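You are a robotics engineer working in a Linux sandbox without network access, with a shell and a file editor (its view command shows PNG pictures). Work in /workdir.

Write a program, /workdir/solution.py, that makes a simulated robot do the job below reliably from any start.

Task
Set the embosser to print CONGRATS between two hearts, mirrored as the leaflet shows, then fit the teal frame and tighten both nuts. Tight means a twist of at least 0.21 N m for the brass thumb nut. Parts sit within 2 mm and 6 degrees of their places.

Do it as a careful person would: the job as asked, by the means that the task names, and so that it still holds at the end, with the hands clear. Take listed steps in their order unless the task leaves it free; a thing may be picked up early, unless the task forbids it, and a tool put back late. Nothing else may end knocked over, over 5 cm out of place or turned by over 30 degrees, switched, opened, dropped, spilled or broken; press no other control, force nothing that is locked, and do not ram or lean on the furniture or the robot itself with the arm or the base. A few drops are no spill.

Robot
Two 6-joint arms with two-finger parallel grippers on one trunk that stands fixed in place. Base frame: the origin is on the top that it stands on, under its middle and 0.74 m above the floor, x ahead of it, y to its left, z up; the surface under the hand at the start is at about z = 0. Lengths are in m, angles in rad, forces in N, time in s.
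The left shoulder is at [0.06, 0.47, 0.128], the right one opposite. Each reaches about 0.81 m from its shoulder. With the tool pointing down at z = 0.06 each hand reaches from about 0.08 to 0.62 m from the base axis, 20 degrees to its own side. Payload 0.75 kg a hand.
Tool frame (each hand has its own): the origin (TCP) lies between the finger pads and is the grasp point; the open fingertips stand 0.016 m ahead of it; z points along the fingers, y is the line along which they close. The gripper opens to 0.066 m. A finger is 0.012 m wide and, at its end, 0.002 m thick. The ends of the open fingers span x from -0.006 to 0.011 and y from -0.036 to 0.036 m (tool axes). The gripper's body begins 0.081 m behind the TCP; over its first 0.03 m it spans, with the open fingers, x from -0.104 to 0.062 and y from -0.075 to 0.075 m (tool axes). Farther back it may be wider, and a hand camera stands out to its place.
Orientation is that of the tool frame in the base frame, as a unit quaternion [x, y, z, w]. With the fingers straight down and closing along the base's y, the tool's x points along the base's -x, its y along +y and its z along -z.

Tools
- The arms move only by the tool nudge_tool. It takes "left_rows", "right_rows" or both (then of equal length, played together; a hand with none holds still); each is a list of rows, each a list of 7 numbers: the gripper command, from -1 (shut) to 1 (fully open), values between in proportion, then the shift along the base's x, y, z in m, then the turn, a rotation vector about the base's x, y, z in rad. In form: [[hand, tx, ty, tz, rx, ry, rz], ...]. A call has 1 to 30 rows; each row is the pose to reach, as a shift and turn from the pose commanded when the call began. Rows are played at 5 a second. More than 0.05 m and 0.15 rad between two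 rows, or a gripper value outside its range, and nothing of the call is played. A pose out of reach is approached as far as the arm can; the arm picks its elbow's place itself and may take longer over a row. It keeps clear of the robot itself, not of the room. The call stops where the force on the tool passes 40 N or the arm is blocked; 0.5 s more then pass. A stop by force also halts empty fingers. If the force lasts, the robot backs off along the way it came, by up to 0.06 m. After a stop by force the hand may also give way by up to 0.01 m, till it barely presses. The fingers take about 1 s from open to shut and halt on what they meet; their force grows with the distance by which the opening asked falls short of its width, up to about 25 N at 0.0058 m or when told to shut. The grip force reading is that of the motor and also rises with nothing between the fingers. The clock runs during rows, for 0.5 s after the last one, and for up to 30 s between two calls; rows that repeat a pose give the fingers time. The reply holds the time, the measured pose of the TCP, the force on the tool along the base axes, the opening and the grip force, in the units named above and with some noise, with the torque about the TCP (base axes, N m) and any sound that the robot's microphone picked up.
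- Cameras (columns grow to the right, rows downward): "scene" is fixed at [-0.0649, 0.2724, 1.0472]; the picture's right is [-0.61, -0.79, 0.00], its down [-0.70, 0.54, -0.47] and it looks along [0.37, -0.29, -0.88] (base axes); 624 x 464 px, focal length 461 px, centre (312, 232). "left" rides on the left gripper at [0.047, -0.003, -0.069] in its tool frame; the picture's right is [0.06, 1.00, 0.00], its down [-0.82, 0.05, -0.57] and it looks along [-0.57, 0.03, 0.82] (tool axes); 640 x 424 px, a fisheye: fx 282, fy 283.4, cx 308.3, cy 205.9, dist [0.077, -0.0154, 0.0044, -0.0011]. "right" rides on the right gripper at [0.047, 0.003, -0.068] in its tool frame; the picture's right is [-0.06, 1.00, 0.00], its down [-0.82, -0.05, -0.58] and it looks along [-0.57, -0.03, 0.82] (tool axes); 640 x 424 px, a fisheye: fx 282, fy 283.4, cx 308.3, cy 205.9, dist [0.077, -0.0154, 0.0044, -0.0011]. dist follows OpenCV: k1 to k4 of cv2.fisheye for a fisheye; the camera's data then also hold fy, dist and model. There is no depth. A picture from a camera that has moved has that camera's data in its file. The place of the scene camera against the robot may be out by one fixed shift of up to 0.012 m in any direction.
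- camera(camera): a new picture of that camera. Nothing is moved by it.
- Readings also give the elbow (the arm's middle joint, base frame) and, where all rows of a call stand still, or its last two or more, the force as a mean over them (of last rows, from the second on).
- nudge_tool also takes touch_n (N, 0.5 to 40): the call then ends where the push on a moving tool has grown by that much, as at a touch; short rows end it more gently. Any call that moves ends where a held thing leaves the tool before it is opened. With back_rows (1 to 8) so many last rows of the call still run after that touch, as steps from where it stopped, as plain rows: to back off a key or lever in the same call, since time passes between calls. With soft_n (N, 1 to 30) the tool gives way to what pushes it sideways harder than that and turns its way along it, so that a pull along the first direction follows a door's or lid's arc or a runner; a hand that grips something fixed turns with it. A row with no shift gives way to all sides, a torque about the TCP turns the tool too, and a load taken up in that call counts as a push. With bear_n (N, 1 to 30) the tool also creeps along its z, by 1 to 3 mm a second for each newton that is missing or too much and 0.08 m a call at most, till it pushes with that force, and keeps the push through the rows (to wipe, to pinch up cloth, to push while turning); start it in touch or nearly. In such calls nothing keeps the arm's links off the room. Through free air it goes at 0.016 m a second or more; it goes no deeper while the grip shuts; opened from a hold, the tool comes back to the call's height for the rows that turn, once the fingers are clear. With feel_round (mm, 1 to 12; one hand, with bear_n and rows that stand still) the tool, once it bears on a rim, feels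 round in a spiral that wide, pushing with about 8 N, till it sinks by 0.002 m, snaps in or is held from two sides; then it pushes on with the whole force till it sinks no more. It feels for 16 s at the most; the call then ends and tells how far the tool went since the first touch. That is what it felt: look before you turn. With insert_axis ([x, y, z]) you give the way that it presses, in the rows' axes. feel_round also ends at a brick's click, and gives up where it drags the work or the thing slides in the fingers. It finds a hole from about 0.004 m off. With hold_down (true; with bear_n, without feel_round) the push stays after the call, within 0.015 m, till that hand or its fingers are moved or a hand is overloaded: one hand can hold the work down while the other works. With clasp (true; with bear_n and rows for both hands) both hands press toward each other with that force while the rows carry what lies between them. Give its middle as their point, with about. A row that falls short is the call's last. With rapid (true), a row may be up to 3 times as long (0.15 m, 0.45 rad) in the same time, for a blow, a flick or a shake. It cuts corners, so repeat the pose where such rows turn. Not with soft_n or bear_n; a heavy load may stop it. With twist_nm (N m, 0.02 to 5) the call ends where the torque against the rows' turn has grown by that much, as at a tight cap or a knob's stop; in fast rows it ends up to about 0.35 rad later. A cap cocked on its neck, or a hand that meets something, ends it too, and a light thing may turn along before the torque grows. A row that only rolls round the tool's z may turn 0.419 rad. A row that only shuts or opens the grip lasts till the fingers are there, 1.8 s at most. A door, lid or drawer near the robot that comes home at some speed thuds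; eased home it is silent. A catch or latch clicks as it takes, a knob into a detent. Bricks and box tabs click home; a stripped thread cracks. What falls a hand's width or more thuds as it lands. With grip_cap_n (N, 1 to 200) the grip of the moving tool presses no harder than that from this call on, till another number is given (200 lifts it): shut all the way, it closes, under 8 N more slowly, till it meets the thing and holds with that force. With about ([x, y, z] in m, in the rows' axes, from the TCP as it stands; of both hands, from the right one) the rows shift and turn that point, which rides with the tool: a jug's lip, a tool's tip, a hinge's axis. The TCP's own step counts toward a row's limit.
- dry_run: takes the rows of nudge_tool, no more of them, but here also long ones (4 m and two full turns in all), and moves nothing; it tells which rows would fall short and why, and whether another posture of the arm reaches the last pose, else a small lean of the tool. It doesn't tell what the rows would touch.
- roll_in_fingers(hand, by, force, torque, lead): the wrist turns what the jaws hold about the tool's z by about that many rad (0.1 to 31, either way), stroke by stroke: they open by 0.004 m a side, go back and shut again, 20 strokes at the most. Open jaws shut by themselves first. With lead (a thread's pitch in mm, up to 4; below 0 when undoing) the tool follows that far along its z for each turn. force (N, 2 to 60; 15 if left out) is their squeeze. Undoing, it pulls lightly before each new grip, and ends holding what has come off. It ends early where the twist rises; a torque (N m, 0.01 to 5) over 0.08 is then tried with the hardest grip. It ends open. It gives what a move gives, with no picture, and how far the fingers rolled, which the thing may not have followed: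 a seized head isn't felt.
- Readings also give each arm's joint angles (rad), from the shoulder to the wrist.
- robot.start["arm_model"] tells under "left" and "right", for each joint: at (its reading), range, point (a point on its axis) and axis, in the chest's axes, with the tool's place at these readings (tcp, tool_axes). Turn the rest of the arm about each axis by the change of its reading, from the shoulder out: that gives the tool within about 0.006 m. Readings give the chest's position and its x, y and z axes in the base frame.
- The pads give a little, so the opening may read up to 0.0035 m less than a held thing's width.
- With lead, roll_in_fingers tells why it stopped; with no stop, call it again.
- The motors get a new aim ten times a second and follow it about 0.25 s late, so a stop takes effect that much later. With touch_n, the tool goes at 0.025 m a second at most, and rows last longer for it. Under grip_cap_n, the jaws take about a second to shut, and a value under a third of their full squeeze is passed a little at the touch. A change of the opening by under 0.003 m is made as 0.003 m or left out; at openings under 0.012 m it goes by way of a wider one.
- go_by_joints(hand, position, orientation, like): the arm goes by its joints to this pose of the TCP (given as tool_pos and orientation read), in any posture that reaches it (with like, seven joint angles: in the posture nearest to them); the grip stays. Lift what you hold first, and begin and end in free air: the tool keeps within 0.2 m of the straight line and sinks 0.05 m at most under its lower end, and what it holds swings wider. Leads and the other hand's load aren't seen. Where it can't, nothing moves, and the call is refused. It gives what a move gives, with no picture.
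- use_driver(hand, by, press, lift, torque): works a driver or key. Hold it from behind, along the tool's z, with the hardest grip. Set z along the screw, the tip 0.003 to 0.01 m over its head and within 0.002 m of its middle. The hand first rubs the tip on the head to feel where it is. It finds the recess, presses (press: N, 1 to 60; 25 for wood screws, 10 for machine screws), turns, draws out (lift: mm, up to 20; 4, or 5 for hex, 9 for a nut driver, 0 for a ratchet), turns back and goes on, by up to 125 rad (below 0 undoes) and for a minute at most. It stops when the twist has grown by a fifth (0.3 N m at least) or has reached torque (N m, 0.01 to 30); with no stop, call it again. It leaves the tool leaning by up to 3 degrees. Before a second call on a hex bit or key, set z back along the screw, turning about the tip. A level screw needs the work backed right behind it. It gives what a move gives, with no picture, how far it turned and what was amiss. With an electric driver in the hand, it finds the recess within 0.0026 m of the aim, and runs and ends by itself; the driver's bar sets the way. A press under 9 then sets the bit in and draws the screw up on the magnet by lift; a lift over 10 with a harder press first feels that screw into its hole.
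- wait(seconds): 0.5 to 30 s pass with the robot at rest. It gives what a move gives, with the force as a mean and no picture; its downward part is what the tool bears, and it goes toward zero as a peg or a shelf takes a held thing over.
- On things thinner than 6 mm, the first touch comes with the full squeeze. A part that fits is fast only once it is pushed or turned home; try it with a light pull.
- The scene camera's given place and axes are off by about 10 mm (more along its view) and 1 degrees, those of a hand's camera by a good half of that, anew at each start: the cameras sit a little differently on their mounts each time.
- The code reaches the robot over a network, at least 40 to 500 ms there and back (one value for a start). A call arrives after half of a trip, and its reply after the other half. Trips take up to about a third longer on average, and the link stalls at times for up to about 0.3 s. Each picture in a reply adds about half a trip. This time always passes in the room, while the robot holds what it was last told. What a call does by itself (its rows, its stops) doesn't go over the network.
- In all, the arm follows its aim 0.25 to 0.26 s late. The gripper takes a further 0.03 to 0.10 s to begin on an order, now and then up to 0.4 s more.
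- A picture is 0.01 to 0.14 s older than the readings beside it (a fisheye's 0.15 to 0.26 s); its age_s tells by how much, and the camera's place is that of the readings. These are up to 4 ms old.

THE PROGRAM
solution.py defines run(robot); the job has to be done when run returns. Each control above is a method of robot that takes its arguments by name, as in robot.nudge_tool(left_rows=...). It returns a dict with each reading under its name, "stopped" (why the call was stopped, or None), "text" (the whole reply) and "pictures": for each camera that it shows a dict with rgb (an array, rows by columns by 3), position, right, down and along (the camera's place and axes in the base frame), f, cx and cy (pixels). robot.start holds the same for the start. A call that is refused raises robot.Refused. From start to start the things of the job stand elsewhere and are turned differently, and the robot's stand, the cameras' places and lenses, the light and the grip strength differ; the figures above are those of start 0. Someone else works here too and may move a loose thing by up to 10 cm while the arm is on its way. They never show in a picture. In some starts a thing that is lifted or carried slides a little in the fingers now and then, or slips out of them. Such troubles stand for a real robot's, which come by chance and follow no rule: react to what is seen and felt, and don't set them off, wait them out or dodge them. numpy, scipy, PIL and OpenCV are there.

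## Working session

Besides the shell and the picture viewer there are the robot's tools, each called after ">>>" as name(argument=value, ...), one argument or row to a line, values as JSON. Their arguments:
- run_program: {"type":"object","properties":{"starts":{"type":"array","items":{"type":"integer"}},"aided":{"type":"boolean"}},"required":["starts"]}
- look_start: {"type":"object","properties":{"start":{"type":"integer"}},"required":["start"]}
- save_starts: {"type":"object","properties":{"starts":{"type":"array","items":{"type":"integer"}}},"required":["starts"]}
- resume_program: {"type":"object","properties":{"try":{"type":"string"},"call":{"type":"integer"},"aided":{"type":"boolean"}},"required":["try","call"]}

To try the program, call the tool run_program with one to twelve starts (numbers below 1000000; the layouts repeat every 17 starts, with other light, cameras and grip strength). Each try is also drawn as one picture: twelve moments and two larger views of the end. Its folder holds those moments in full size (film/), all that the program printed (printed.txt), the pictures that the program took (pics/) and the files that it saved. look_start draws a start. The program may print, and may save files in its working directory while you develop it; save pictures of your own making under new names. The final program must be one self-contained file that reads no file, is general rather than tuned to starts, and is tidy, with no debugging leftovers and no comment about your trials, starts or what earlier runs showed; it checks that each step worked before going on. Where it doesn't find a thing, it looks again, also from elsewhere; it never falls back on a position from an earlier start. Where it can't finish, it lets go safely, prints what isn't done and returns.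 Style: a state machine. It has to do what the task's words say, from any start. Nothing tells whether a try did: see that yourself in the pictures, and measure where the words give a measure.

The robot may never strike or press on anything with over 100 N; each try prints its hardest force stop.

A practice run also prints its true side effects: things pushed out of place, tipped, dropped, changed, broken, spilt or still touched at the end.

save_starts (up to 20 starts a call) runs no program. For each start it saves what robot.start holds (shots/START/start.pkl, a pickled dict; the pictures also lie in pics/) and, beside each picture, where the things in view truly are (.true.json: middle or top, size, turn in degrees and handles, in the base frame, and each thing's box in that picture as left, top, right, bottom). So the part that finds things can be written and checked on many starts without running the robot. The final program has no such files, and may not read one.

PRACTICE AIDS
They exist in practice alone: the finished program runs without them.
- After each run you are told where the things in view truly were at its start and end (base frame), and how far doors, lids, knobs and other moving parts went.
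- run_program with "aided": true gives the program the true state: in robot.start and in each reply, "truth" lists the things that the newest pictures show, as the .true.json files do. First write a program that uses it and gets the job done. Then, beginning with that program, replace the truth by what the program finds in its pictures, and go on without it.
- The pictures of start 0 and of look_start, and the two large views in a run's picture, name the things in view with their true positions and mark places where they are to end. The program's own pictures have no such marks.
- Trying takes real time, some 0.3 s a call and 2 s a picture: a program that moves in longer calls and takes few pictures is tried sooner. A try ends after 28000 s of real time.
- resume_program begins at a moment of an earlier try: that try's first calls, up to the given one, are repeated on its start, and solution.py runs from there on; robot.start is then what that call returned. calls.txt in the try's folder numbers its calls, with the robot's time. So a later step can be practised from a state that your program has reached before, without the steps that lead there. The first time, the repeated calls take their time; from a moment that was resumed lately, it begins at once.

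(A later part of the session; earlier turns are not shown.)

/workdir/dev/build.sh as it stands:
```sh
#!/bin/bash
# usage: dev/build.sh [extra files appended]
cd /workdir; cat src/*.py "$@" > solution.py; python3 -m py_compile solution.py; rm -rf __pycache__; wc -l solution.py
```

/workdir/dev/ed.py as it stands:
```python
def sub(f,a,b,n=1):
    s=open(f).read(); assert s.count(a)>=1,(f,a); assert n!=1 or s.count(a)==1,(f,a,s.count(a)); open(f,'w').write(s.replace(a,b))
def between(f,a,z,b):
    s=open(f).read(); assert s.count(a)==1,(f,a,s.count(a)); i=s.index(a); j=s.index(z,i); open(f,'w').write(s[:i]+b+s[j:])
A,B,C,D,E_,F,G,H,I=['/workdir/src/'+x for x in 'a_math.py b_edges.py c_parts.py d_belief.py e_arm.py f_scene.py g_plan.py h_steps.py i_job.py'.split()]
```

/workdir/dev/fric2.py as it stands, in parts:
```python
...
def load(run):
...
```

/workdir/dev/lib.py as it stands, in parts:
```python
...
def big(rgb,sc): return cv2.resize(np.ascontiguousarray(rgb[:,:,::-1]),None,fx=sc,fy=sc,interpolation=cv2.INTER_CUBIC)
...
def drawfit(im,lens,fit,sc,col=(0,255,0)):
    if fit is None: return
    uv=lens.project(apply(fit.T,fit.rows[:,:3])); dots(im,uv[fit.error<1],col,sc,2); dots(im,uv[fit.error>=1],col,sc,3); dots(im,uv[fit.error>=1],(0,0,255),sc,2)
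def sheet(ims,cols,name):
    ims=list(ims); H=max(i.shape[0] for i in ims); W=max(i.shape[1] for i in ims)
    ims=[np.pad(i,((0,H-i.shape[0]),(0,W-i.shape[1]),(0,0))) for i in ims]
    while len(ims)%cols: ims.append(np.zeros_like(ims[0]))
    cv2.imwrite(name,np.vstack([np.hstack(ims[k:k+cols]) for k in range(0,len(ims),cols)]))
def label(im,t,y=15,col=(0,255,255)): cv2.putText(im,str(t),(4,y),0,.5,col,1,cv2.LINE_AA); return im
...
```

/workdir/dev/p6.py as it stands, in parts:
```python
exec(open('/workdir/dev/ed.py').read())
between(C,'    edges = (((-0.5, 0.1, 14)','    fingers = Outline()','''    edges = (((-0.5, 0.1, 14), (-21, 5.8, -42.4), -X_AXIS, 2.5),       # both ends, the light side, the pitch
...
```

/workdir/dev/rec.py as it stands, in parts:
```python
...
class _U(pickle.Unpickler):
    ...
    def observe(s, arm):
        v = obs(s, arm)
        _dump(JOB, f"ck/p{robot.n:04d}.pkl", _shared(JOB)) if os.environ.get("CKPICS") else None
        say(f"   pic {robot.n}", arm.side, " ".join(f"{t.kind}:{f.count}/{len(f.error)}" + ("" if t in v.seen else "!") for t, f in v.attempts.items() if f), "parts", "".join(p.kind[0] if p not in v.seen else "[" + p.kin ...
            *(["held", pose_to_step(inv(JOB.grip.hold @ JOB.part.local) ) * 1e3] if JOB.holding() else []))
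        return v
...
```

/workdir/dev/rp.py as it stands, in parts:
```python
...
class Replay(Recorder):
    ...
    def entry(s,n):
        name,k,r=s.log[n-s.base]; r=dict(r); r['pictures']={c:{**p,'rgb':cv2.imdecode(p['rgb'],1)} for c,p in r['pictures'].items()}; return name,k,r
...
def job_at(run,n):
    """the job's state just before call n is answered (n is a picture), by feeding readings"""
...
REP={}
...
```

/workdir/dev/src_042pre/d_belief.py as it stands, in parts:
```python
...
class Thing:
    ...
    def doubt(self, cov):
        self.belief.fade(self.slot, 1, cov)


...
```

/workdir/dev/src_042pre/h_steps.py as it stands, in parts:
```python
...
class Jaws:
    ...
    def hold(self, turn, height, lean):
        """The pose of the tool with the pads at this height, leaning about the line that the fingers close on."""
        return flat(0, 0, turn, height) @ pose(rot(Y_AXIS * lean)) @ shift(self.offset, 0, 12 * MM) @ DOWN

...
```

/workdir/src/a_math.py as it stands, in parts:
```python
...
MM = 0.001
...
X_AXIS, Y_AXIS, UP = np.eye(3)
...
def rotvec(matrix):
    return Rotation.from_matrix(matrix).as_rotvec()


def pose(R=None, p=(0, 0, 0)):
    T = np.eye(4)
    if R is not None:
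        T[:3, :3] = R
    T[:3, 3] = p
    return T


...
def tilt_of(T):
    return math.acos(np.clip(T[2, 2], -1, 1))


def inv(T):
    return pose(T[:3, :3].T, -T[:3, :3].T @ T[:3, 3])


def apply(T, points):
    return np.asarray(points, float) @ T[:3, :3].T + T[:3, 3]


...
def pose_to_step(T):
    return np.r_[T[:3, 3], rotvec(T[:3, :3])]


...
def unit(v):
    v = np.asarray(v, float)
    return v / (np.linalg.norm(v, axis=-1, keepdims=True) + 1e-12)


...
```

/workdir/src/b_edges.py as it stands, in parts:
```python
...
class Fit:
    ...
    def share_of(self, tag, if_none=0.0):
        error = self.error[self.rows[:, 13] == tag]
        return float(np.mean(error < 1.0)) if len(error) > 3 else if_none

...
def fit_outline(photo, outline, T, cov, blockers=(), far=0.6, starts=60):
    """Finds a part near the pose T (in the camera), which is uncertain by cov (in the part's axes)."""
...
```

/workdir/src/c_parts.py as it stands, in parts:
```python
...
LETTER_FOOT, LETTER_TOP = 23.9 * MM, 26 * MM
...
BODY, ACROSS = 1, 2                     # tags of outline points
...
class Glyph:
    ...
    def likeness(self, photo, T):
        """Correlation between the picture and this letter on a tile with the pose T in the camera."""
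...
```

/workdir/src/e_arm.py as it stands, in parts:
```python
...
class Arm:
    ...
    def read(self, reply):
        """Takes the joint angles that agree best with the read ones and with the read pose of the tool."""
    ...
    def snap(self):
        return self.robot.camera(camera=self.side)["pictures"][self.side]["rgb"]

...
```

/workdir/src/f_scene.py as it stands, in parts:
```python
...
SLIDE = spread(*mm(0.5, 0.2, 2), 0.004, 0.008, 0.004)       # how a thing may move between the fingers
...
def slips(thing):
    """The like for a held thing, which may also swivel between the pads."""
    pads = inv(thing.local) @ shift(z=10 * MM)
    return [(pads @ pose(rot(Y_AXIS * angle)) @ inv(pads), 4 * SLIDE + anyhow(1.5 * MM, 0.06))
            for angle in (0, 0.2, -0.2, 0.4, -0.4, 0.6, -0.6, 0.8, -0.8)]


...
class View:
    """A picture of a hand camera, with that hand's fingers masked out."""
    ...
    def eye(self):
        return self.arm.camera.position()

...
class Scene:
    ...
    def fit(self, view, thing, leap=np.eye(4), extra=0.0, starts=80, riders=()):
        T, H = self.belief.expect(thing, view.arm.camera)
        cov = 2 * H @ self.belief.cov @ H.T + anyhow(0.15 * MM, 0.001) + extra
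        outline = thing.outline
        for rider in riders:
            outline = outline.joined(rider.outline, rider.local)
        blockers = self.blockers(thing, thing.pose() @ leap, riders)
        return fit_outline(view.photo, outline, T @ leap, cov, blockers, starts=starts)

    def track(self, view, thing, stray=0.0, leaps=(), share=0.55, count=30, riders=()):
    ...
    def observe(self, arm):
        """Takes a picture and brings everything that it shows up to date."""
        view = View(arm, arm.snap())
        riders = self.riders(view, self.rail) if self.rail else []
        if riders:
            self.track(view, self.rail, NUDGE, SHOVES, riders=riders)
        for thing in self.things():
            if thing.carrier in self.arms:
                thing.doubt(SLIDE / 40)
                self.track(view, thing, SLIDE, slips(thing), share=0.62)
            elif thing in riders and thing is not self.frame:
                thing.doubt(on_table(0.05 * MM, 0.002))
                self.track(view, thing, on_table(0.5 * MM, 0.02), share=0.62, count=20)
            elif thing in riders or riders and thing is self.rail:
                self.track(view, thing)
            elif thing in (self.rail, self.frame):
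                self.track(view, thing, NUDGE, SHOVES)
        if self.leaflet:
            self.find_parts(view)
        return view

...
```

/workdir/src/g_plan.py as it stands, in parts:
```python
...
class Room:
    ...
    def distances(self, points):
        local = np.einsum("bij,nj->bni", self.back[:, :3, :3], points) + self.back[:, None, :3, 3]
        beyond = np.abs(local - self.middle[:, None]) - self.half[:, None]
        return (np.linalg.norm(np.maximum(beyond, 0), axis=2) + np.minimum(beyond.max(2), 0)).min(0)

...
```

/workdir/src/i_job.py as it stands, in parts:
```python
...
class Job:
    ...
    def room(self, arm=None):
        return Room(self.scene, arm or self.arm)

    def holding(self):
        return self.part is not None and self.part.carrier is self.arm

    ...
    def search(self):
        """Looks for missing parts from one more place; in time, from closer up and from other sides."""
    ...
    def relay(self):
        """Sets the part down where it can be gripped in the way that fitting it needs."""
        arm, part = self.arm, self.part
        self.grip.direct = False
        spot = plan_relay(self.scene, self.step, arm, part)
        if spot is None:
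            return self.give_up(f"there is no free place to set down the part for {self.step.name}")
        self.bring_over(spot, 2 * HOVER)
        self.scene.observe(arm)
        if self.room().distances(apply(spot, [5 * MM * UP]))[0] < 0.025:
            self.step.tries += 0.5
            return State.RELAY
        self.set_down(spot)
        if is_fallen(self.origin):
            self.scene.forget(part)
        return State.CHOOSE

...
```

```bash
cd /workdir && python3 - <<'EOF'
import re,glob,numpy as np
S=[]
for f in glob.glob('runs/0[34][0-9]_*/trace.txt'):
    if int(f[5:8])<35: continue
    for l in open(f):
        m=re.match(r'\d+ t=\d+ (\w+) (.*) (\w+)$',l.strip())
        if m: st=m
        m=re.search(r'pic (\d+) (\w+) (.*) parts .*held',l)
        if m and 'tile' in st[2]:
            k=st[2].split('(')[1][:-1].replace('heart','♥')
            c=re.findall(k+r':(\d+)/(\d+)(!?)',m[3])
            if c: a,b,x=c[-1]; S.append((int(a)/int(b),int(b),x,f[5:-10],int(m[1]),st[1],k,m[2]))
S.sort(); print(len(S),np.percentile([s[0] for s in S],[1,5,25,50]))
for s in S[:30]: print('%.2f'%s[0],*s[1:])
import pickle; pickle.dump(S,open('/tmp/held.pkl','wb'))
EOF
cat > dev/t98.py <<'EOF'
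exec(open('/workdir/dev/rp.py').read().split("if __name__")[0])
job,R,arm=job_at('042_start131',123); v=View(arm,arm.snap()); sc=job.scene; p=job.part; p.doubt(SLIDE/40)
ims=[]
for leap,cov in [(np.eye(4),SLIDE)]+slips(p):
    f=sc.fit(v,p,leap,cov); P=inv(p.pose())@arm.camera.pose()@f.T
    print(f.count,len(f.error),'body %.2f'%f.share_of(BODY),'letter %.2f'%f.share_of(0),'like %.2f'%sc.glyphs['N'].likeness(v.photo,f.T),(pose_to_step(P)*1e3).round())
    if not ims:
        im=big(R.entry(123)[2]['pictures'][arm.side]['rgb'],5); drawfit(im,arm.lens,f,5); ims.append(im[550:1200,1200:1900])
r=v.photo.channels['red']; ims.append(big(np.dstack([np.clip(r*300+60,0,255).astype(np.uint8)]*3),5)[550:1200,1200:1900])
sheet(ims,2,'/workdir/dev/a.png')
EOF
python3 dev/t98.py
```

```text
1479 [0.70071162 0.76402934 0.83333333 0.87951807]
0.63 84  042_start138 120 relay N left
0.65 74  041_start125 254 recover T right
0.66 76  035_start79 136 seat N right
0.66 77  036_start95 120 relay G left
0.67 78  041_start125 295 relay T right
0.68 53  042_start134 65 seat C right
0.68 79  042_start131 123 relay N left
0.68 73  035_start79 199 seat A right
0.69 77  041_start125 288 relay T right
0.69 78  036_start92 122 seat N right
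0.69 78  037_start105 129 carry N right
0.70 79  035_start76 115 carry N right
0.70 79  041_start117 108 carry N right
0.70 76  036_start92 120 carry N right
0.70 73  035_start73 160 carry A right
0.70 77  041_start125 293 recover T right
0.71 72  036_start101 196 carry A right
0.71 73  035_start71 236 carry A right
0.71 77  041_start125 274 relay T right
0.72 67  042_start130 205 seat R right
0.72 78  042_start134 102 carry N right
0.72 72  036_start96 208 seat A right
0.73 77  037_start113 126 seat N right
0.73 77  041_start117 186 carry A right
0.73 70  036_start89 202 carry A right
0.73 70  041_start125 261 recover T right
0.73 74  035_start69 71 carry C right
0.73 78  036_start89 120 seat N right
0.73 78  042_start130 145 carry N right
0.73 71  042_start127 189 seat A right
46 75 body 0.53 letter 0.67 like 0.94 [ 2. -0. -1. -3. 13.  1.]
46 75 body 0.53 letter 0.67 like 0.94 [ 2. -0. -2. -9. 15. -2.]
43 77 body 0.62 letter 0.51 like 0.92 [ -2.   1.   1.   7. 107.   0.]
45 80 body 0.44 letter 0.65 like 0.94 [  4.  -1.  -3. -26. -44. -14.]
40 78 body 0.53 letter 0.50 like 0.91 [ -4.   0.   3. -19. 147.  -7.]
44 80 body 0.45 letter 0.61 like 0.91 [  12.    1.   -4.   43. -327.   30.]
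28 80 body 0.44 letter 0.28 like 0.52 [ -9.   0.   7.  -5. 667. -33.]
49 82 body 0.56 letter 0.61 like 0.88 [  16.   -0.    1.   -4. -573.    0.]
55 80 body 0.41 letter 0.89 like 0.40 [-12.  -0.   8.   6. 939.  17.]
28 71 body 0.59 letter 0.27 like 0.33 [  10.   -0.    8.   -9. -828.   -7.]
```

View /workdir/dev/a.png

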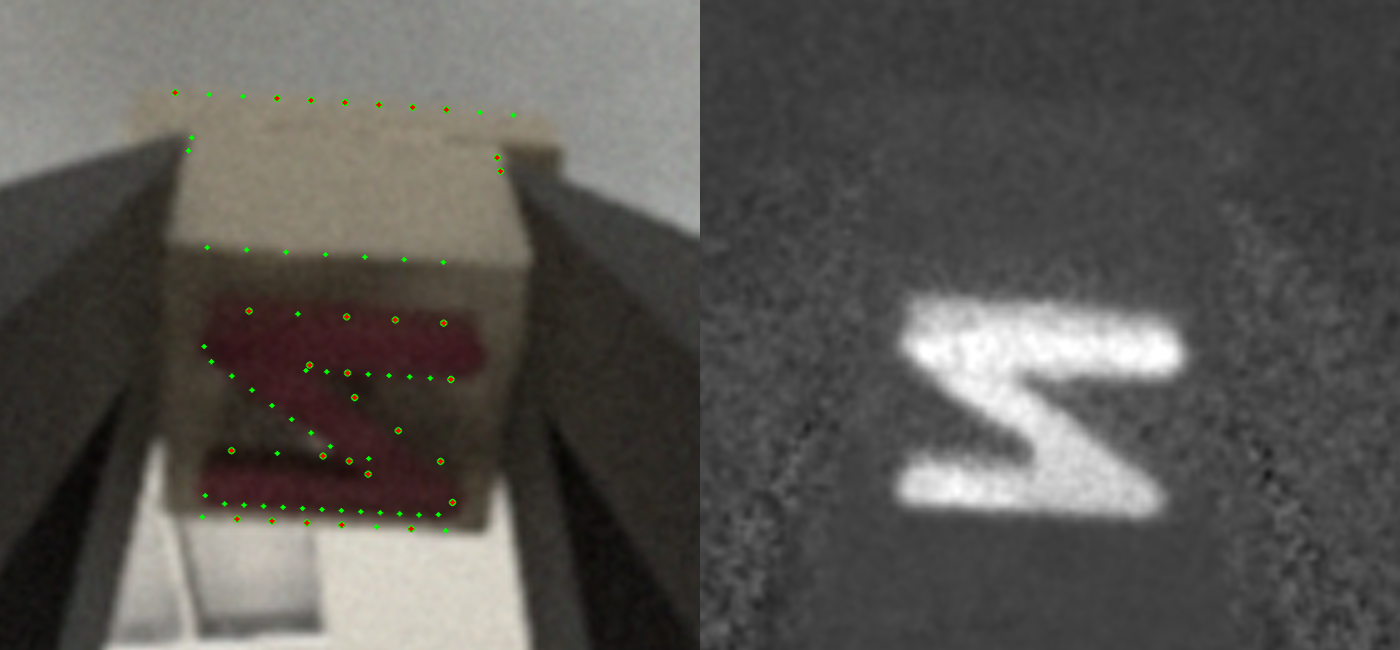

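```bash
cd /workdir && cat > dev/t99.py <<'EOF'
exec(open('/workdir/dev/rp.py').read().split("if __name__")[0])
S=pickle.load(open('/tmp/held.pkl','rb')); S=[s for s in S if s[3][:3] in ('036','037','041','042')]
S=[s for i,s in enumerate(S) if s[5]=='relay' or i<50 or i%25==0]
S.sort(key=lambda s:(s[3],s[4])); runs=sorted({s[3] for s in S})[int(sys.argv[1])::2]; out=[]
for s in S:
    if s[3] not in runs: continue
    if s[3] not in REP: REP.clear()
    try: job,R,arm=job_at(s[3],s[4])
    except Exception as e: continue
    sc=job.scene; p=job.part
    if not job.holding(): continue
    v=View(arm,arm.snap()); p.doubt(SLIDE/40); g=sc.glyphs[p.kind]; res=[]
    for leap,cov in [(np.eye(4),SLIDE)]+(slips(p)[5:] if s[0]<.76 else []):
        f=sc.fit(v,p,leap,cov)
        if f: res.append((f.count,f.share,g.likeness(v.photo,f.T),rotvec((inv(p.pose())@arm.camera.pose()@f.T)[:3,:3]),unit(inv(f.T)[:3,3]-LETTER_TOP*UP)[2]))
    out.append((s,res))
pickle.dump(out,open(f'/tmp/like{sys.argv[1]}.pkl','wb'))
EOF
(timeout 550 python3 dev/t99.py 0 & timeout 550 python3 dev/t99.py 1; wait); python3 - <<'EOF'
import pickle,numpy as np
O=pickle.load(open('/tmp/like0.pkl','rb'))+pickle.load(open('/tmp/like1.pkl','rb')); O=[o for o in O if o[1]]
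L=np.array([o[1][0][2] for o in O]); print(len(O),np.percentile(L,[0,1,5,50]).round(2),'facing',np.percentile([o[1][0][4] for o in O],[0,1,5,50,100]).round(2))
for s,r in sorted(O,key=lambda o:o[1][0][2])[:8]: print(s[3:],'share %.2f like %.2f facing %.2f'%(r[0][1],r[0][2],r[0][4]))
F=[(x[1],x[2],np.linalg.norm(x[3]),r[0][1],r[0][2]) for s,r in O for x in r[1:] if np.linalg.norm(x[3])>.2]
F.sort(reverse=True); print(len(F)); print(np.array(F[:12]).round(2))
EOF
```

```text
182 [-0.09 -0.07 -0.02  0.95] facing [0.14 0.14 0.14 0.84 1.  ]
('041_start125', 261, 'recover', 'T', 'right') share 0.73 like -0.09 facing 0.14
('041_start125', 267, 'relay', 'T', 'right') share 0.75 like -0.08 facing 0.14
('041_start125', 259, 'relay', 'T', 'right') share 0.83 like -0.07 facing 0.15
('041_start125', 274, 'relay', 'T', 'right') share 0.71 like -0.07 facing 0.14
('041_start125', 265, 'recover', 'T', 'right') share 0.74 like -0.05 facing 0.15
('041_start125', 281, 'relay', 'T', 'right') share 0.74 like -0.05 facing 0.14
('041_start125', 279, 'recover', 'T', 'right') share 0.76 like -0.05 facing 0.14
('041_start125', 249, 'relay', 'T', 'right') share 0.77 like -0.04 facing 0.15
200
[[ 0.95 -0.04  0.43  0.69 -0.02]
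 [ 0.85 -0.11  0.44  0.7   0.11]
 [ 0.83  0.27  0.64  0.44  0.64]
 [ 0.78  0.38  0.94  0.73  0.89]
 [ 0.78  0.01  0.5   0.73  0.48]
 [ 0.78 -0.14  0.61  0.73 -0.09]
 [ 0.78 -0.08  0.43  0.67 -0.02]
 [ 0.77 -0.21  0.43  0.74 -0.01]
 [ 0.76  0.22  0.88  0.74  0.9 ]
 [ 0.75 -0.02  0.48  0.65  0.22]
 [ 0.75  0.97  0.49  0.68  0.96]
 [ 0.74 -0.16  0.79  0.7   0.11]]
```

```bash
cd /workdir && python3 - <<'EOF'
import pickle,numpy as np
np.set_printoptions(suppress=True,precision=2)
O=pickle.load(open('/tmp/like0.pkl','rb'))+pickle.load(open('/tmp/like1.pkl','rb')); O=[o for o in O if o[1] and o[0][3]!='041_start125']
L=np.array([o[1][0][2] for o in O]); print(len(O),np.percentile(L,[0,1,5,50]).round(2),'facing',np.percentile([o[1][0][4] for o in O],[0,1,5,50,100]).round(2))
for s,r in sorted(O,key=lambda o:o[1][0][2])[:8]: print(s[3:],'share %.2f like %.2f facing %.2f'%(r[0][1],r[0][2],r[0][4]))
print()
for s,r in sorted(O,key=lambda o:o[1][0][1])[:5]: print(s[3:],'share %.2f like %.2f facing %.2f'%(r[0][1],r[0][2],r[0][4]))
F=[(x[1],x[2],np.linalg.norm(x[3]),r[0][1],r[0][2],s[3:]) for s,r in O for x in r[1:] if np.linalg.norm(x[3])>.2 and x[2]>.7]
F.sort(reverse=True); print(len(F))
for f in F[:8]: print(np.array(f[:5]),f[5])
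EOF
```

```text
160 [0.83 0.84 0.87 0.95] facing [0.33 0.44 0.56 0.84 1.  ]
('042_start138', 120, 'relay', 'N', 'left') share 0.63 like 0.83 facing 0.57
('041_start117', 110, 'seat', 'N', 'right') share 0.74 like 0.83 facing 0.83
('036_start85', 153, 'seat', 'G', 'right') share 0.83 like 0.85 facing 0.86
('036_start92', 122, 'seat', 'N', 'right') share 0.69 like 0.85 facing 0.80
('042_start133', 216, 'carry', 'T', 'right') share 0.92 like 0.86 facing 0.83
('042_start142', 77, 'seat', 'C', 'right') share 0.94 like 0.86 facing 0.86
('041_start117', 144, 'carry', 'G', 'right') share 0.90 like 0.86 facing 0.83
('037_start112', 220, 'seat', 'T', 'right') share 0.96 like 0.86 facing 0.83

('042_start131', 123, 'relay', 'N', 'left') share 0.61 like 0.94 facing 0.84
('042_start138', 120, 'relay', 'N', 'left') share 0.63 like 0.83 facing 0.57
('036_start95', 120, 'relay', 'G', 'left') share 0.68 like 0.93 facing 0.61
('042_start134', 65, 'seat', 'C', 'right') share 0.68 like 0.96 facing 0.86
('036_start92', 122, 'seat', 'N', 'right') share 0.69 like 0.85 facing 0.80
60
[0.75 0.97 0.49 0.68 0.96] ('042_start134', 65, 'seat', 'C', 'right')
[0.74 0.75 0.51 0.73 0.88] ('036_start89', 120, 'seat', 'N', 'right')
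[0.68 0.89 0.66 0.74 0.93] ('036_start97', 208, 'seat', 'A', 'right')
[0.68 0.88 0.71 0.74 0.9 ] ('042_start126', 196, 'seat', 'A', 'right')
[0.67 0.83 0.67 0.74 0.93] ('041_start114', 179, 'carry', 'A', 'right')
[0.67 0.89 0.64 0.76 0.95] ('037_start113', 124, 'carry', 'N', 'right')
[0.67 0.83 0.69 0.72 0.88] ('036_start96', 208, 'seat', 'A', 'right')
[0.66 0.81 0.65 0.73 0.89] ('037_start113', 126, 'seat', 'N', 'right')
```

```bash
cd /workdir && cat > /tmp/e5.py <<'EOF'
exec(open('/workdir/dev/ed.py').read())
sub(F,'''        return fit_outline(view.photo, outline, T @ leap, cov, blockers, starts=starts)
''','''        fit = fit_outline(view.photo, outline, T @ leap, cov, blockers, starts=starts)
        glyph = thing.carrier in self.arms and self.glyphs.get(thing.kind)
        if fit and glyph and glyph.likeness(view.photo, fit.T) < 0.72:
            fit.count = fit.share = 0       # seen edge-on, any letter's outline would fit any straight edge
        return fit
''')
sub(F,'''slips(thing), share=0.62)''','''slips(thing), share=0.5 if thing.kind in self.glyphs else 0.62)''')
sub(I,'''        arm, part = self.arm, self.part
        self.grip.direct = False
''','''        arm, part, held = self.arm, self.part, self.part.local
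        self.grip.direct = False
''')
sub(I,'''        if self.room().distances(apply(spot, [5 * MM * UP]))[0] < 0.025:
''','''        swivelled = tilt_of(inv(held) @ part.local) > 0.2 and self.step.tries < 10
        if swivelled or self.room().distances(apply(spot, [5 * MM * UP]))[0] < 0.025:
''')
EOF
python3 /tmp/e5.py; grep -n "^[0-9]* t=" runs/042_start130/trace.txt | grep -E "seat|relay" | head -14; python3 - <<'EOF'
import re
L=open('/workdir/runs/042_start130/trace.txt').read().split('\n')
idx=[i for i,l in enumerate(L) if re.match(r'\d+ t=',l)]
a,b=max(zip(idx,idx[1:]),key=lambda p:(p[1]-p[0])*(' seat ' in L[p[0]]))
for l in L[a:a+45]: print(re.sub(r' +',' ',l)[:170])
EOF
```

```text
29:46 t=106 seat tile 1 (heart) right
46:62 t=133 seat tile 2 (C) right
65:80 t=166 seat tile 3 (O) right
107:126 t=248 relay tile 4 (N) left
118:145 t=293 seat tile 4 (N) right
136:164 t=328 seat tile 5 (G) right
171:203 t=390 seat tile 6 (R) right
188:219 t=422 seat tile 7 (A) right
213:246 t=482 seat tile 8 (T) right
279:322 t=599 relay tile 8 (T) right
290:337 t=625 seat tile 8 (T) right
319:365 t=678 seat tile 9 (S) right
341:389 t=734 seat tile 10 (heart) left
368:417 t=793 seat the frame right
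246 t=482 seat tile 8 (T) right
 pic 248 right rail:111/113 frame:53/71 R:60/81 A:36/47 T:52/68 N:65/91 G:53/77 parts [S]GE♥Pnn held [-0. 0.1 -1.3 3.7 -0.5 -0.9]
 turn 249 [ 4.1 -2.8 2.7] got [ 0. -0. -2.8 1.6 5.7 -4.1] at [ 0.4 0.4 12.7 0.7 0.2 7.4]
 turn 250 [ 2.4 -5.5 6.9] got [ 0.1 -0.1 -3.3 1.3 -4.5 9.8] at [-1.4 1.4 13.8 4.7 7.3 -2.6]
 turn 251 [20.5] got [-0.6 18. 0. 0.2 -1.9 0.7] at [-0.1 0.7 4.1 -5.4 -5.1 -3.8]
 turn 252 [5.3] got [-0. 1. -1.8 -0. 1.8 0. ] at [-0.1 0.7 4.1 -5.9 -5.9 -3.8]
 turn 253 [-11.4] got [ 0. -2.6 -5.3 1.5 -0.4 -0. ] at [-1.8 1.6 7.1 -1.9 1.6 -4.2]
 pic 255 right rail:110/111 frame:48/66 R:60/79 A:45/56 T:58/68 N:57/91 G:58/77 parts [S]GE♥Pnn held [ 0.1 0.1 -1.5 4.3 2.6 -0.5]
 turn 256 [ 4.3 -3. -0.5] got [-0.1 -1. 0.8 0.7 -1.2 -0.1] at [ 0.7 0.5 8.3 -2.3 -6.1 0.3]
 turn 257 [ 3.8 -2.7 -0.5] got [ 0.1 0.1 -0.5 0. -0.2 0. ] at [ 0.6 0.6 8.4 -2. -5.6 0.4]
 turn 258 [ 3.7 -2. -0.5] got [ 0.2 0.4 -2.4 10.2 0.4 0.4] at [-1.4 -0.9 8.9 -8.7 1.8 -2.1]
 turn 259 [-7. 0.2 -0.5] got [-0. -0.6 -1. -7.8 2.6 -0.5] at [-0.1 0.4 9.5 -3.3 -3.6 0.1]
 turn 260 [12.5] got [ 0. 9.2 0.3 2.7 -5.2 0.8] at [-0.6 -0. 4.5 -7.9 -5.4 -1.2]
 turn 261 [6.1] got [-0.3 2. -3. -0.1 2.3 -0.1] at [-0.5 0.2 4.3 -8.6 -6.5 -1.3]
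 turn 262 [-11.] got [-0.5 -4.3 -1.8 0.7 -2.5 -0.2] at [-1.7 1.3 7.2 -3.6 0.6 -1.7]
 pic 264 right rail:105/111 frame:48/66 R:54/80 A:46/56 T:58/68 N:61/91 G:48/77 parts [S]GE♥Pnn held [ 0.1 0.1 -1.7 4.2 4.9 -0.7]
 turn 265 [ 2.5 -2.4 -1.2] got [ 0.1 -0.2 0.4 -4.1 4.5 -0.8] at [ 1.9 0. 8. -3.2 -10.6 1.1]
 turn 266 [ 6.4 -7.2 -0.3] got [-0.3 -0.3 -0.4 11.9 -9.1 -0.1] at [-1.4 -0.5 8.4 -5.9 4.4 -1.7]
 turn 267 [-4.8 2.5 -0.6] got [-0. -0.2 0.8 -4.9 -2.1 0.4] at [-0.9 0.5 8.2 -1.3 2.6 -1. ]
 turn 268 [ 0.2 3.7 -1. ] got [-0.1 -0.1 -0.5 0.1 3.3 0. ] at [-0.4 0.2 8.4 -3. 0.5 -1.1]
 turn 269 [10.3] got [-0. 2.8 0. 2.2 0.4 -0.2] at [-0.4 -0.4 6.9 -6.6 -0.6 -1.3]
 turn 270 [10.5] got [-0.7 7. -3.1 0.3 2.6 0.2] at [ 0.1 -0.5 4.1 -10.9 -5.5 -2.3]
 turn 271 [-11.5] got [ 0.3 -8.4 -0.9 -0.5 1.4 -0.3] at [-0.6 0.1 8.8 -5.5 0.4 -1.6]
 pic 273 right rail:111/113 frame:50/66 R:61/79 A:43/53 T:59/68 N:66/91 G:59/77 parts [S]GE♥Pnn held [ 0.2 0.1 -1.9 3.8 7.3 -0.7]
 turn 274 [ 0.8 -5.5 -1. ] got [-0.1 -0.4 0.4 3. -6.4 -0.4] at [-0.5 0.4 9.2 -0.4 1.7 -1.2]
 turn 275 [11.8] got [ 0.4 7.4 -0.5 -0.8 1.3 0.2] at [ 0.2 -0.2 5.3 -4.9 -5.2 -0.7]
 turn 276 [7.6] got [-0.4 1.3 0.2 -0.2 -1.5 -0.2] at [ 0.2 0.1 4.6 -4.8 -5.3 -0.8]
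 turn 277 [-10.6] got [-0.3 -4.4 -0.9 -2.2 5.1 0.2] at [ 1. 0.4 7.2 -3. -6.4 -0.8]
 pic 279 right rail:111/113 frame:50/68 R:59/78 A:45/56 T:61/68 N:64/91 G:53/76 parts [S]GE♥Pnn held [ 0.2 0.1 -2. 3.9 8.9 -1.2]
 turn 280 [ 2.2 -4.5 -1.2] got [-0.5 -1.2 1.5 4.5 -4.3 -0.7] at [-0.9 -0.1 9.8 -1.8 4. -1.5]
 turn 281 [13.] got [-0.3 4.9 0. 0.3 -4.3 0.9] at [-1.2 0.2 7.2 -2.4 3.7 -2.7]
 turn 282 [10.9] got [-0.7 3.4 0.9 0.3 0.3 -0.4] at [-0.4 -0. 5.1 -5.6 0.2 -3.1]
 turn 283 [-9.8] got [-0.1 -5.3 -0.5 -3. 1.2 -0.2] at [-0.3 0.9 8. -0.4 2. -2.3]
 pic 285 right rail:112/115 frame:50/68 R:63/78 A:42/52 T:62/68 N:65/90 G:57/77 parts [S]GE♥Pnn held [ 0.3 0.1 -2.1 3.7 10.3 -1.3]
 turn 286 [14.] got [ 0.1 10.2 0.4 -0.6 0.6 0.5] at [ 1.4 -0.7 4.7 -4. -13.9 1. ]
 turn 287 [6.5] got [ 0.2 0.3 -0.1 -1. -2.8 0.1] at [ 0.9 -0.2 4.6 -1.6 -12.5 1.3]
 turn 288 [-10.6] got [-0.2 -7.7 0.3 0.6 0.8 -0.6] at [ 0.5 0.1 8.6 2.1 -7. 1.6]
 pic 290 right rail:111/116 frame:49/66 R:56/78 A:43/56 T:60/68 N:65/90 G:52/77 parts [S]GE♥Pnn held [ 0.3 0.1 -2.2 3.6 11.1 -1.6]
 turn 291 [-2.2 -5.3 3.6] got [-2.1 -0.8 0. 1. 2.5 0.3] at [ 1.1 0.2 8.6 1.3 -2.7 0.5]
 turn 292 [ 1.9 -7.8 0.1] got [ 0.6 -0.9 0.8 -5.6 -6.3 -0.5] at [ 0.6 1.7 8.9 9.7 -1.1 3. ]
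 turn 293 [ 6. -2.3 1.6] got [-0.1 0.5 -1.2 9.6 -3.8 3.7] at [-1.6 0.9 9. 5.3 8.4 -3.1]
 turn 294 [-3.3 3. -2.3] got [-0.1 -0. -0.1 -4.3 2.9 -0.2] at [-0.4 1.3 9. 6.9 3.6 -2. ]
 turn 295 [11.6] got [ 0.2 6.6 0.4 1.5 -4.7 -0.3] at [-0.9 1.1 5.4 4.3 2.7 -1.8]
 turn 296 [7.5] got [-0.5 1.5 0.1 0.1 4.3 -0.2] at [ 0.2 0.6 4.5 0.5 -1.8 -2.1]
 turn 297 [-11.] got [-0.2 -9. -0.6 1.4 -4.6 0.5] at [-1.6 1.8 9.5 8.4 10. -3.1]
```

View /workdir/runs/042_start130/film.png

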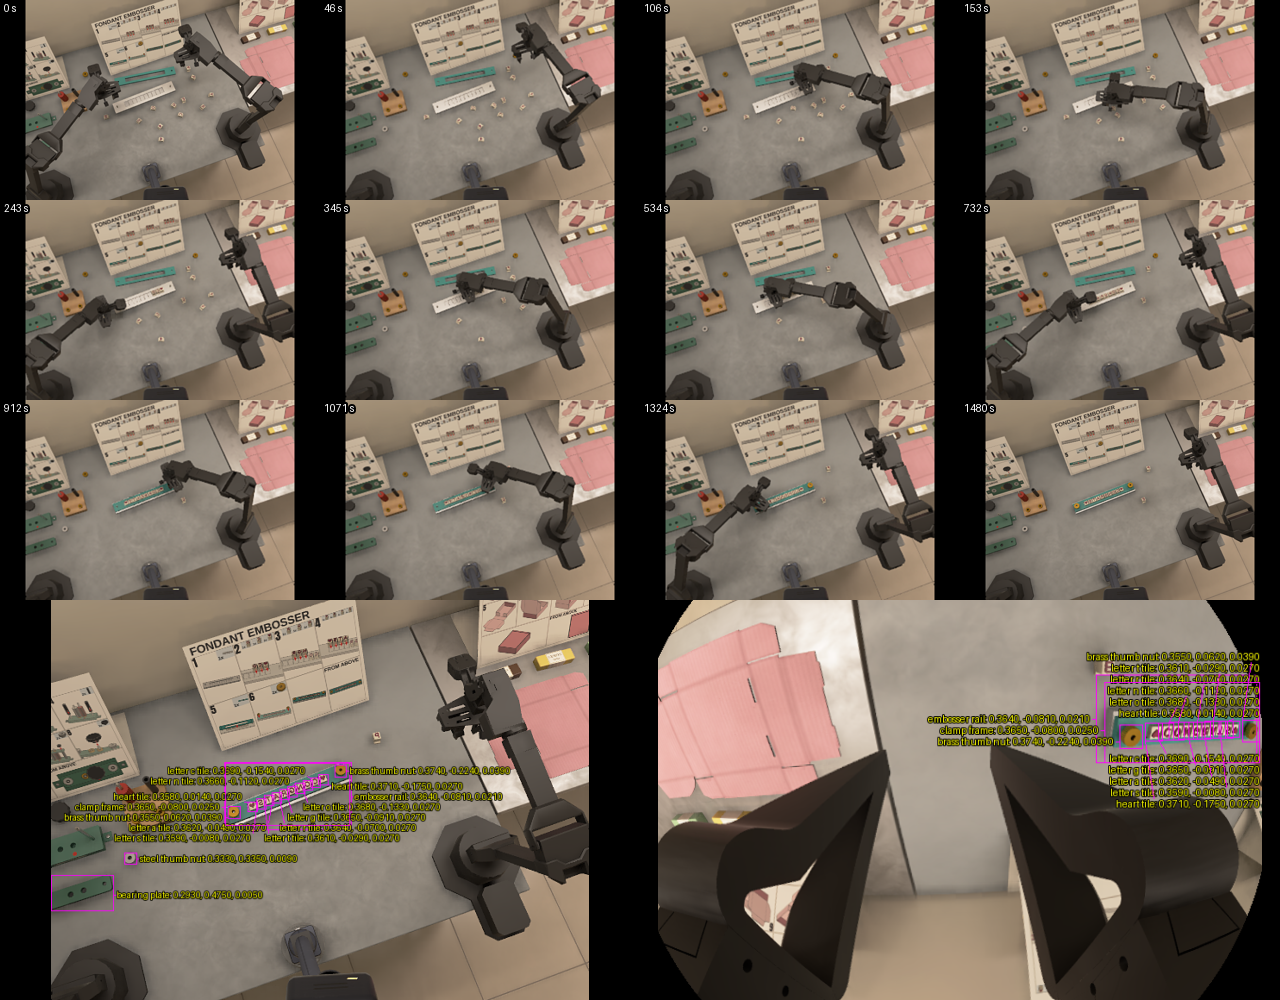

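```bash
cd /workdir && python3 - <<'EOF'
exec(open('/workdir/dev/rp.py').read().split("if __name__")[0])
ims=[]
for run in ('042_start130','042_start135'):
    R=Replay(run); ns=[n for n in range(1,14) if R.log[n][0]=='camera']
    n=ns[1]; im=big(R.entry(n)[2]['pictures']['right']['rgb'],3); ims.append(label(im[150:750,450:1500].copy(),f'{run} {n}'))
R=Replay('042_start130'); im=big(cv2.imdecode(R.start['pictures']['scene']['rgb'],1),5); print(im.shape)
a=im[0:750,750:1800].copy()
cv2.imwrite('/workdir/dev/a.png',np.vstack(ims+[a]))
EOF
```

```text
Traceback (most recent call last):
  File "<stdin>", line 6, in <module>
cv2.error: OpenCV(4.12.0) /io/opencv/modules/imgcodecs/src/loadsave.cpp:1268: error: (-215:Assertion failed) buf.checkVector(1, CV_8U) > 0 in function 'imdecode_'
```

View /workdir/dev/a.png

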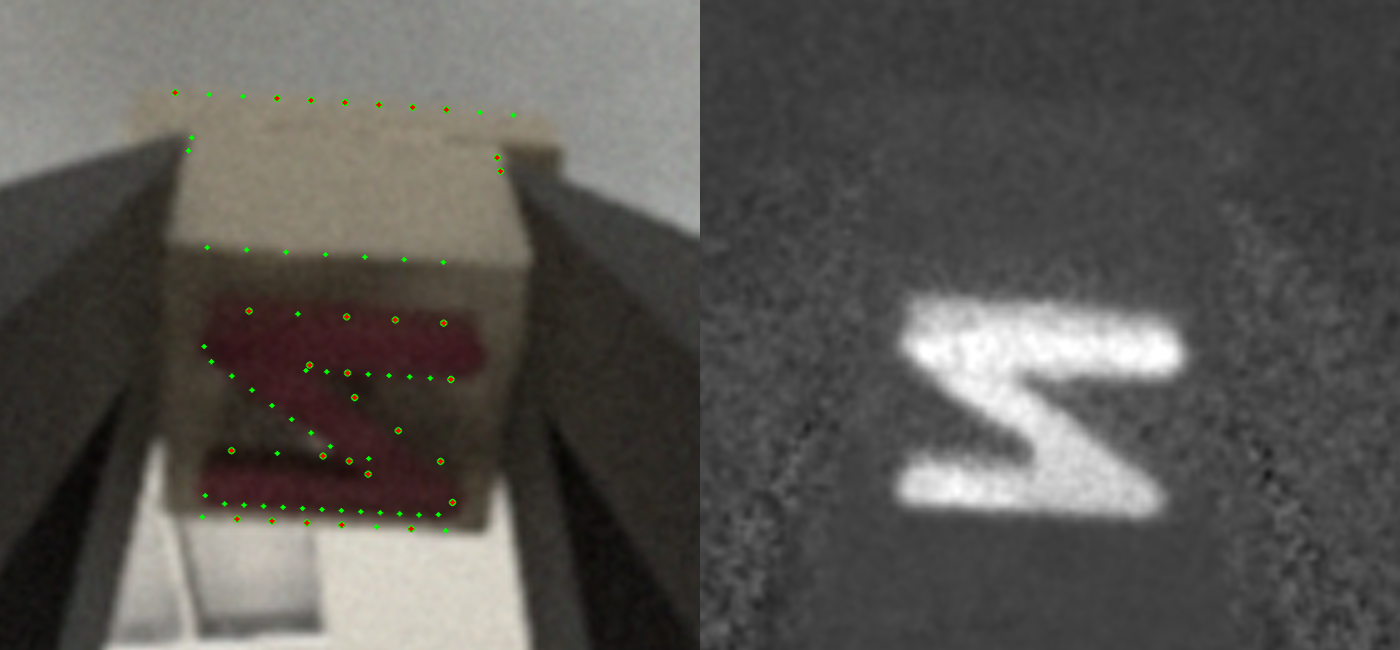

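```bash
cd /workdir && python3 - <<'EOF'
exec(open('/workdir/dev/rp.py').read().split("if __name__")[0])
ims=[]
for run in ('042_start130','042_start135'):
    R=Replay(run); ns=[n for n in range(1,14) if R.log[n][0]=='camera']
    n=ns[1]; im=big(R.entry(n)[2]['pictures']['right']['rgb'],3); ims.append(label(im[200:650,450:1500].copy(),f'{run} {n}'))
R=Replay('042_start130'); im=big(R.start['pictures']['scene']['rgb'],5)
a=im[0:800,750:1800].copy()
cv2.imwrite('/workdir/dev/a.png',np.vstack(ims+[a]))
EOF
```

```text
(no output)
```

View /workdir/dev/a.png

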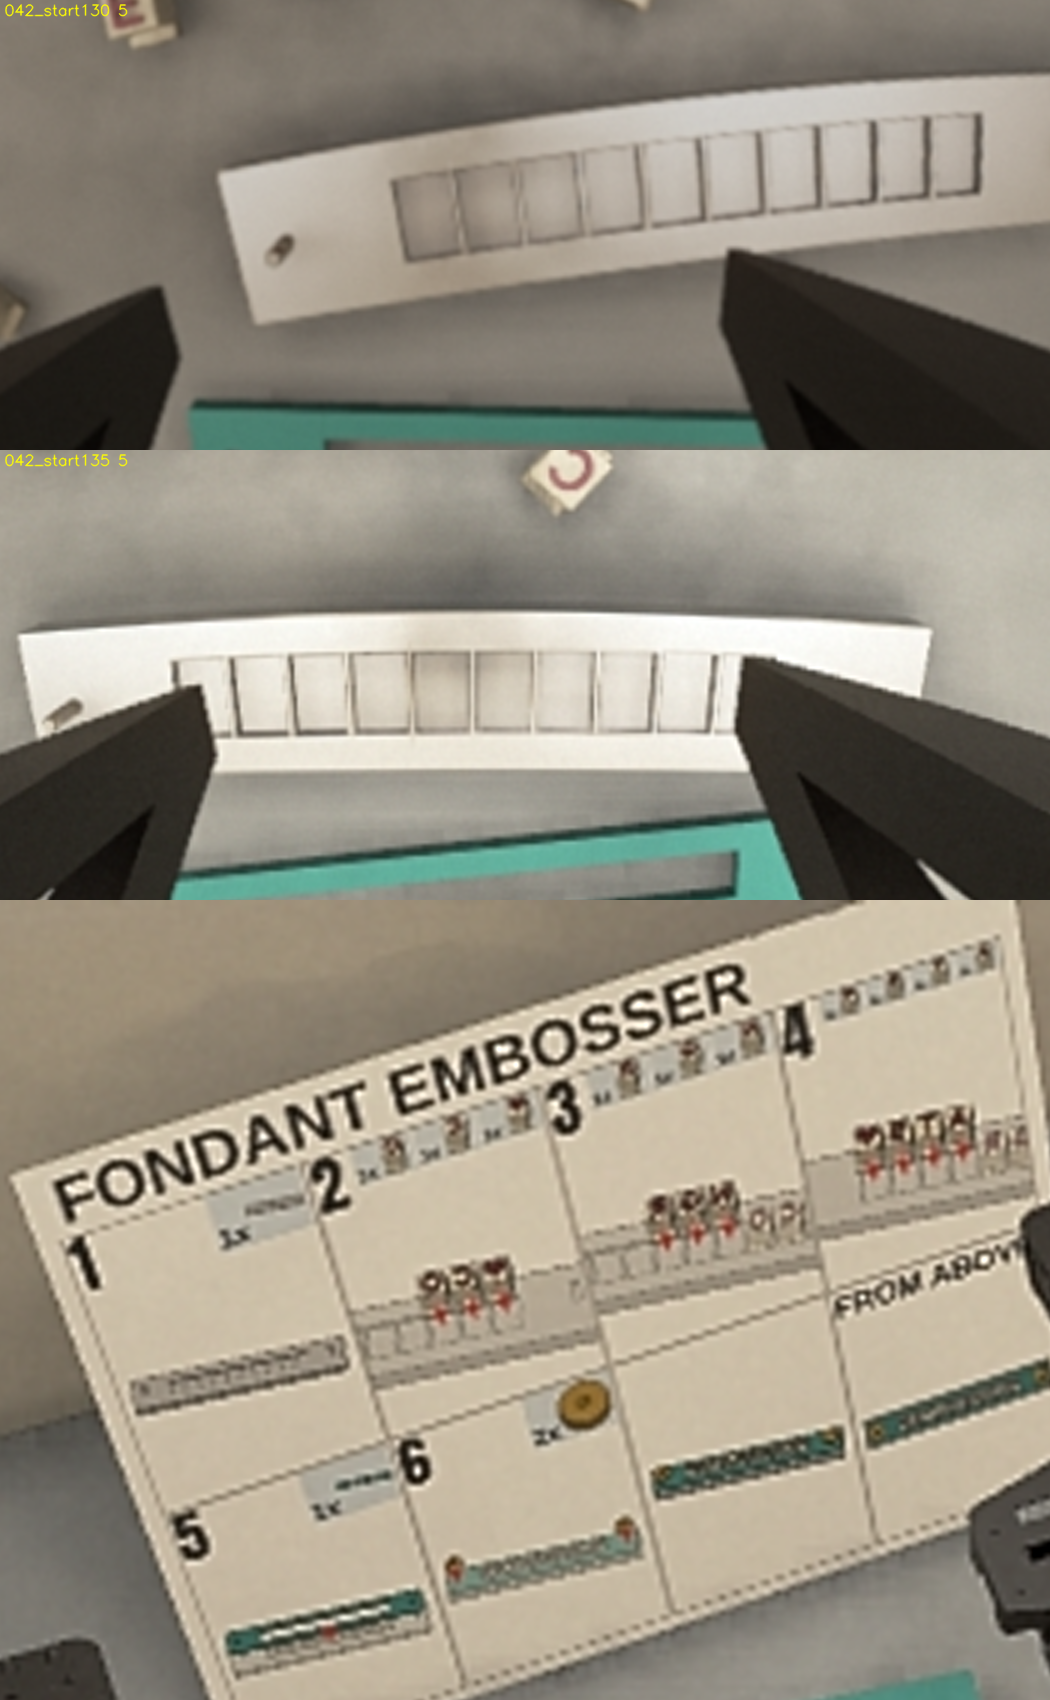

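```bash
cd /workdir && dev/build.sh dev/rec.py && python3 - <<'EOF'
exec(open('/workdir/dev/rp.py').read().split("if __name__")[0])
for run,n in (('042_start131',123),('042_start138',120),('042_start134',65),('041_start125',249)):
    job,R,arm=job_at(run,n); v=job.scene.observe(arm); f=v.attempts[job.part]
    print(run,job.part in v.seen,f.count,round(f.share,2),pose_to_step(inv(job.grip.hold@job.part.local))*1e3)
EOF
```

```text
2388 solution.py
042_start131 True 46 0.61 [-2.2  0.  -0.6  1.6 -9.  -1. ]
042_start138 True 53 0.63 [ 0.  -0.   0.1  5.  -1.1 -1.6]
042_start134 True 36 0.68 [-0.8 -0.  -1.3 -0.1  7.3  0.3]
041_start125 False 0 0 [  0.3   0.4   1.2 450.6 -15.5  -8.6]
```

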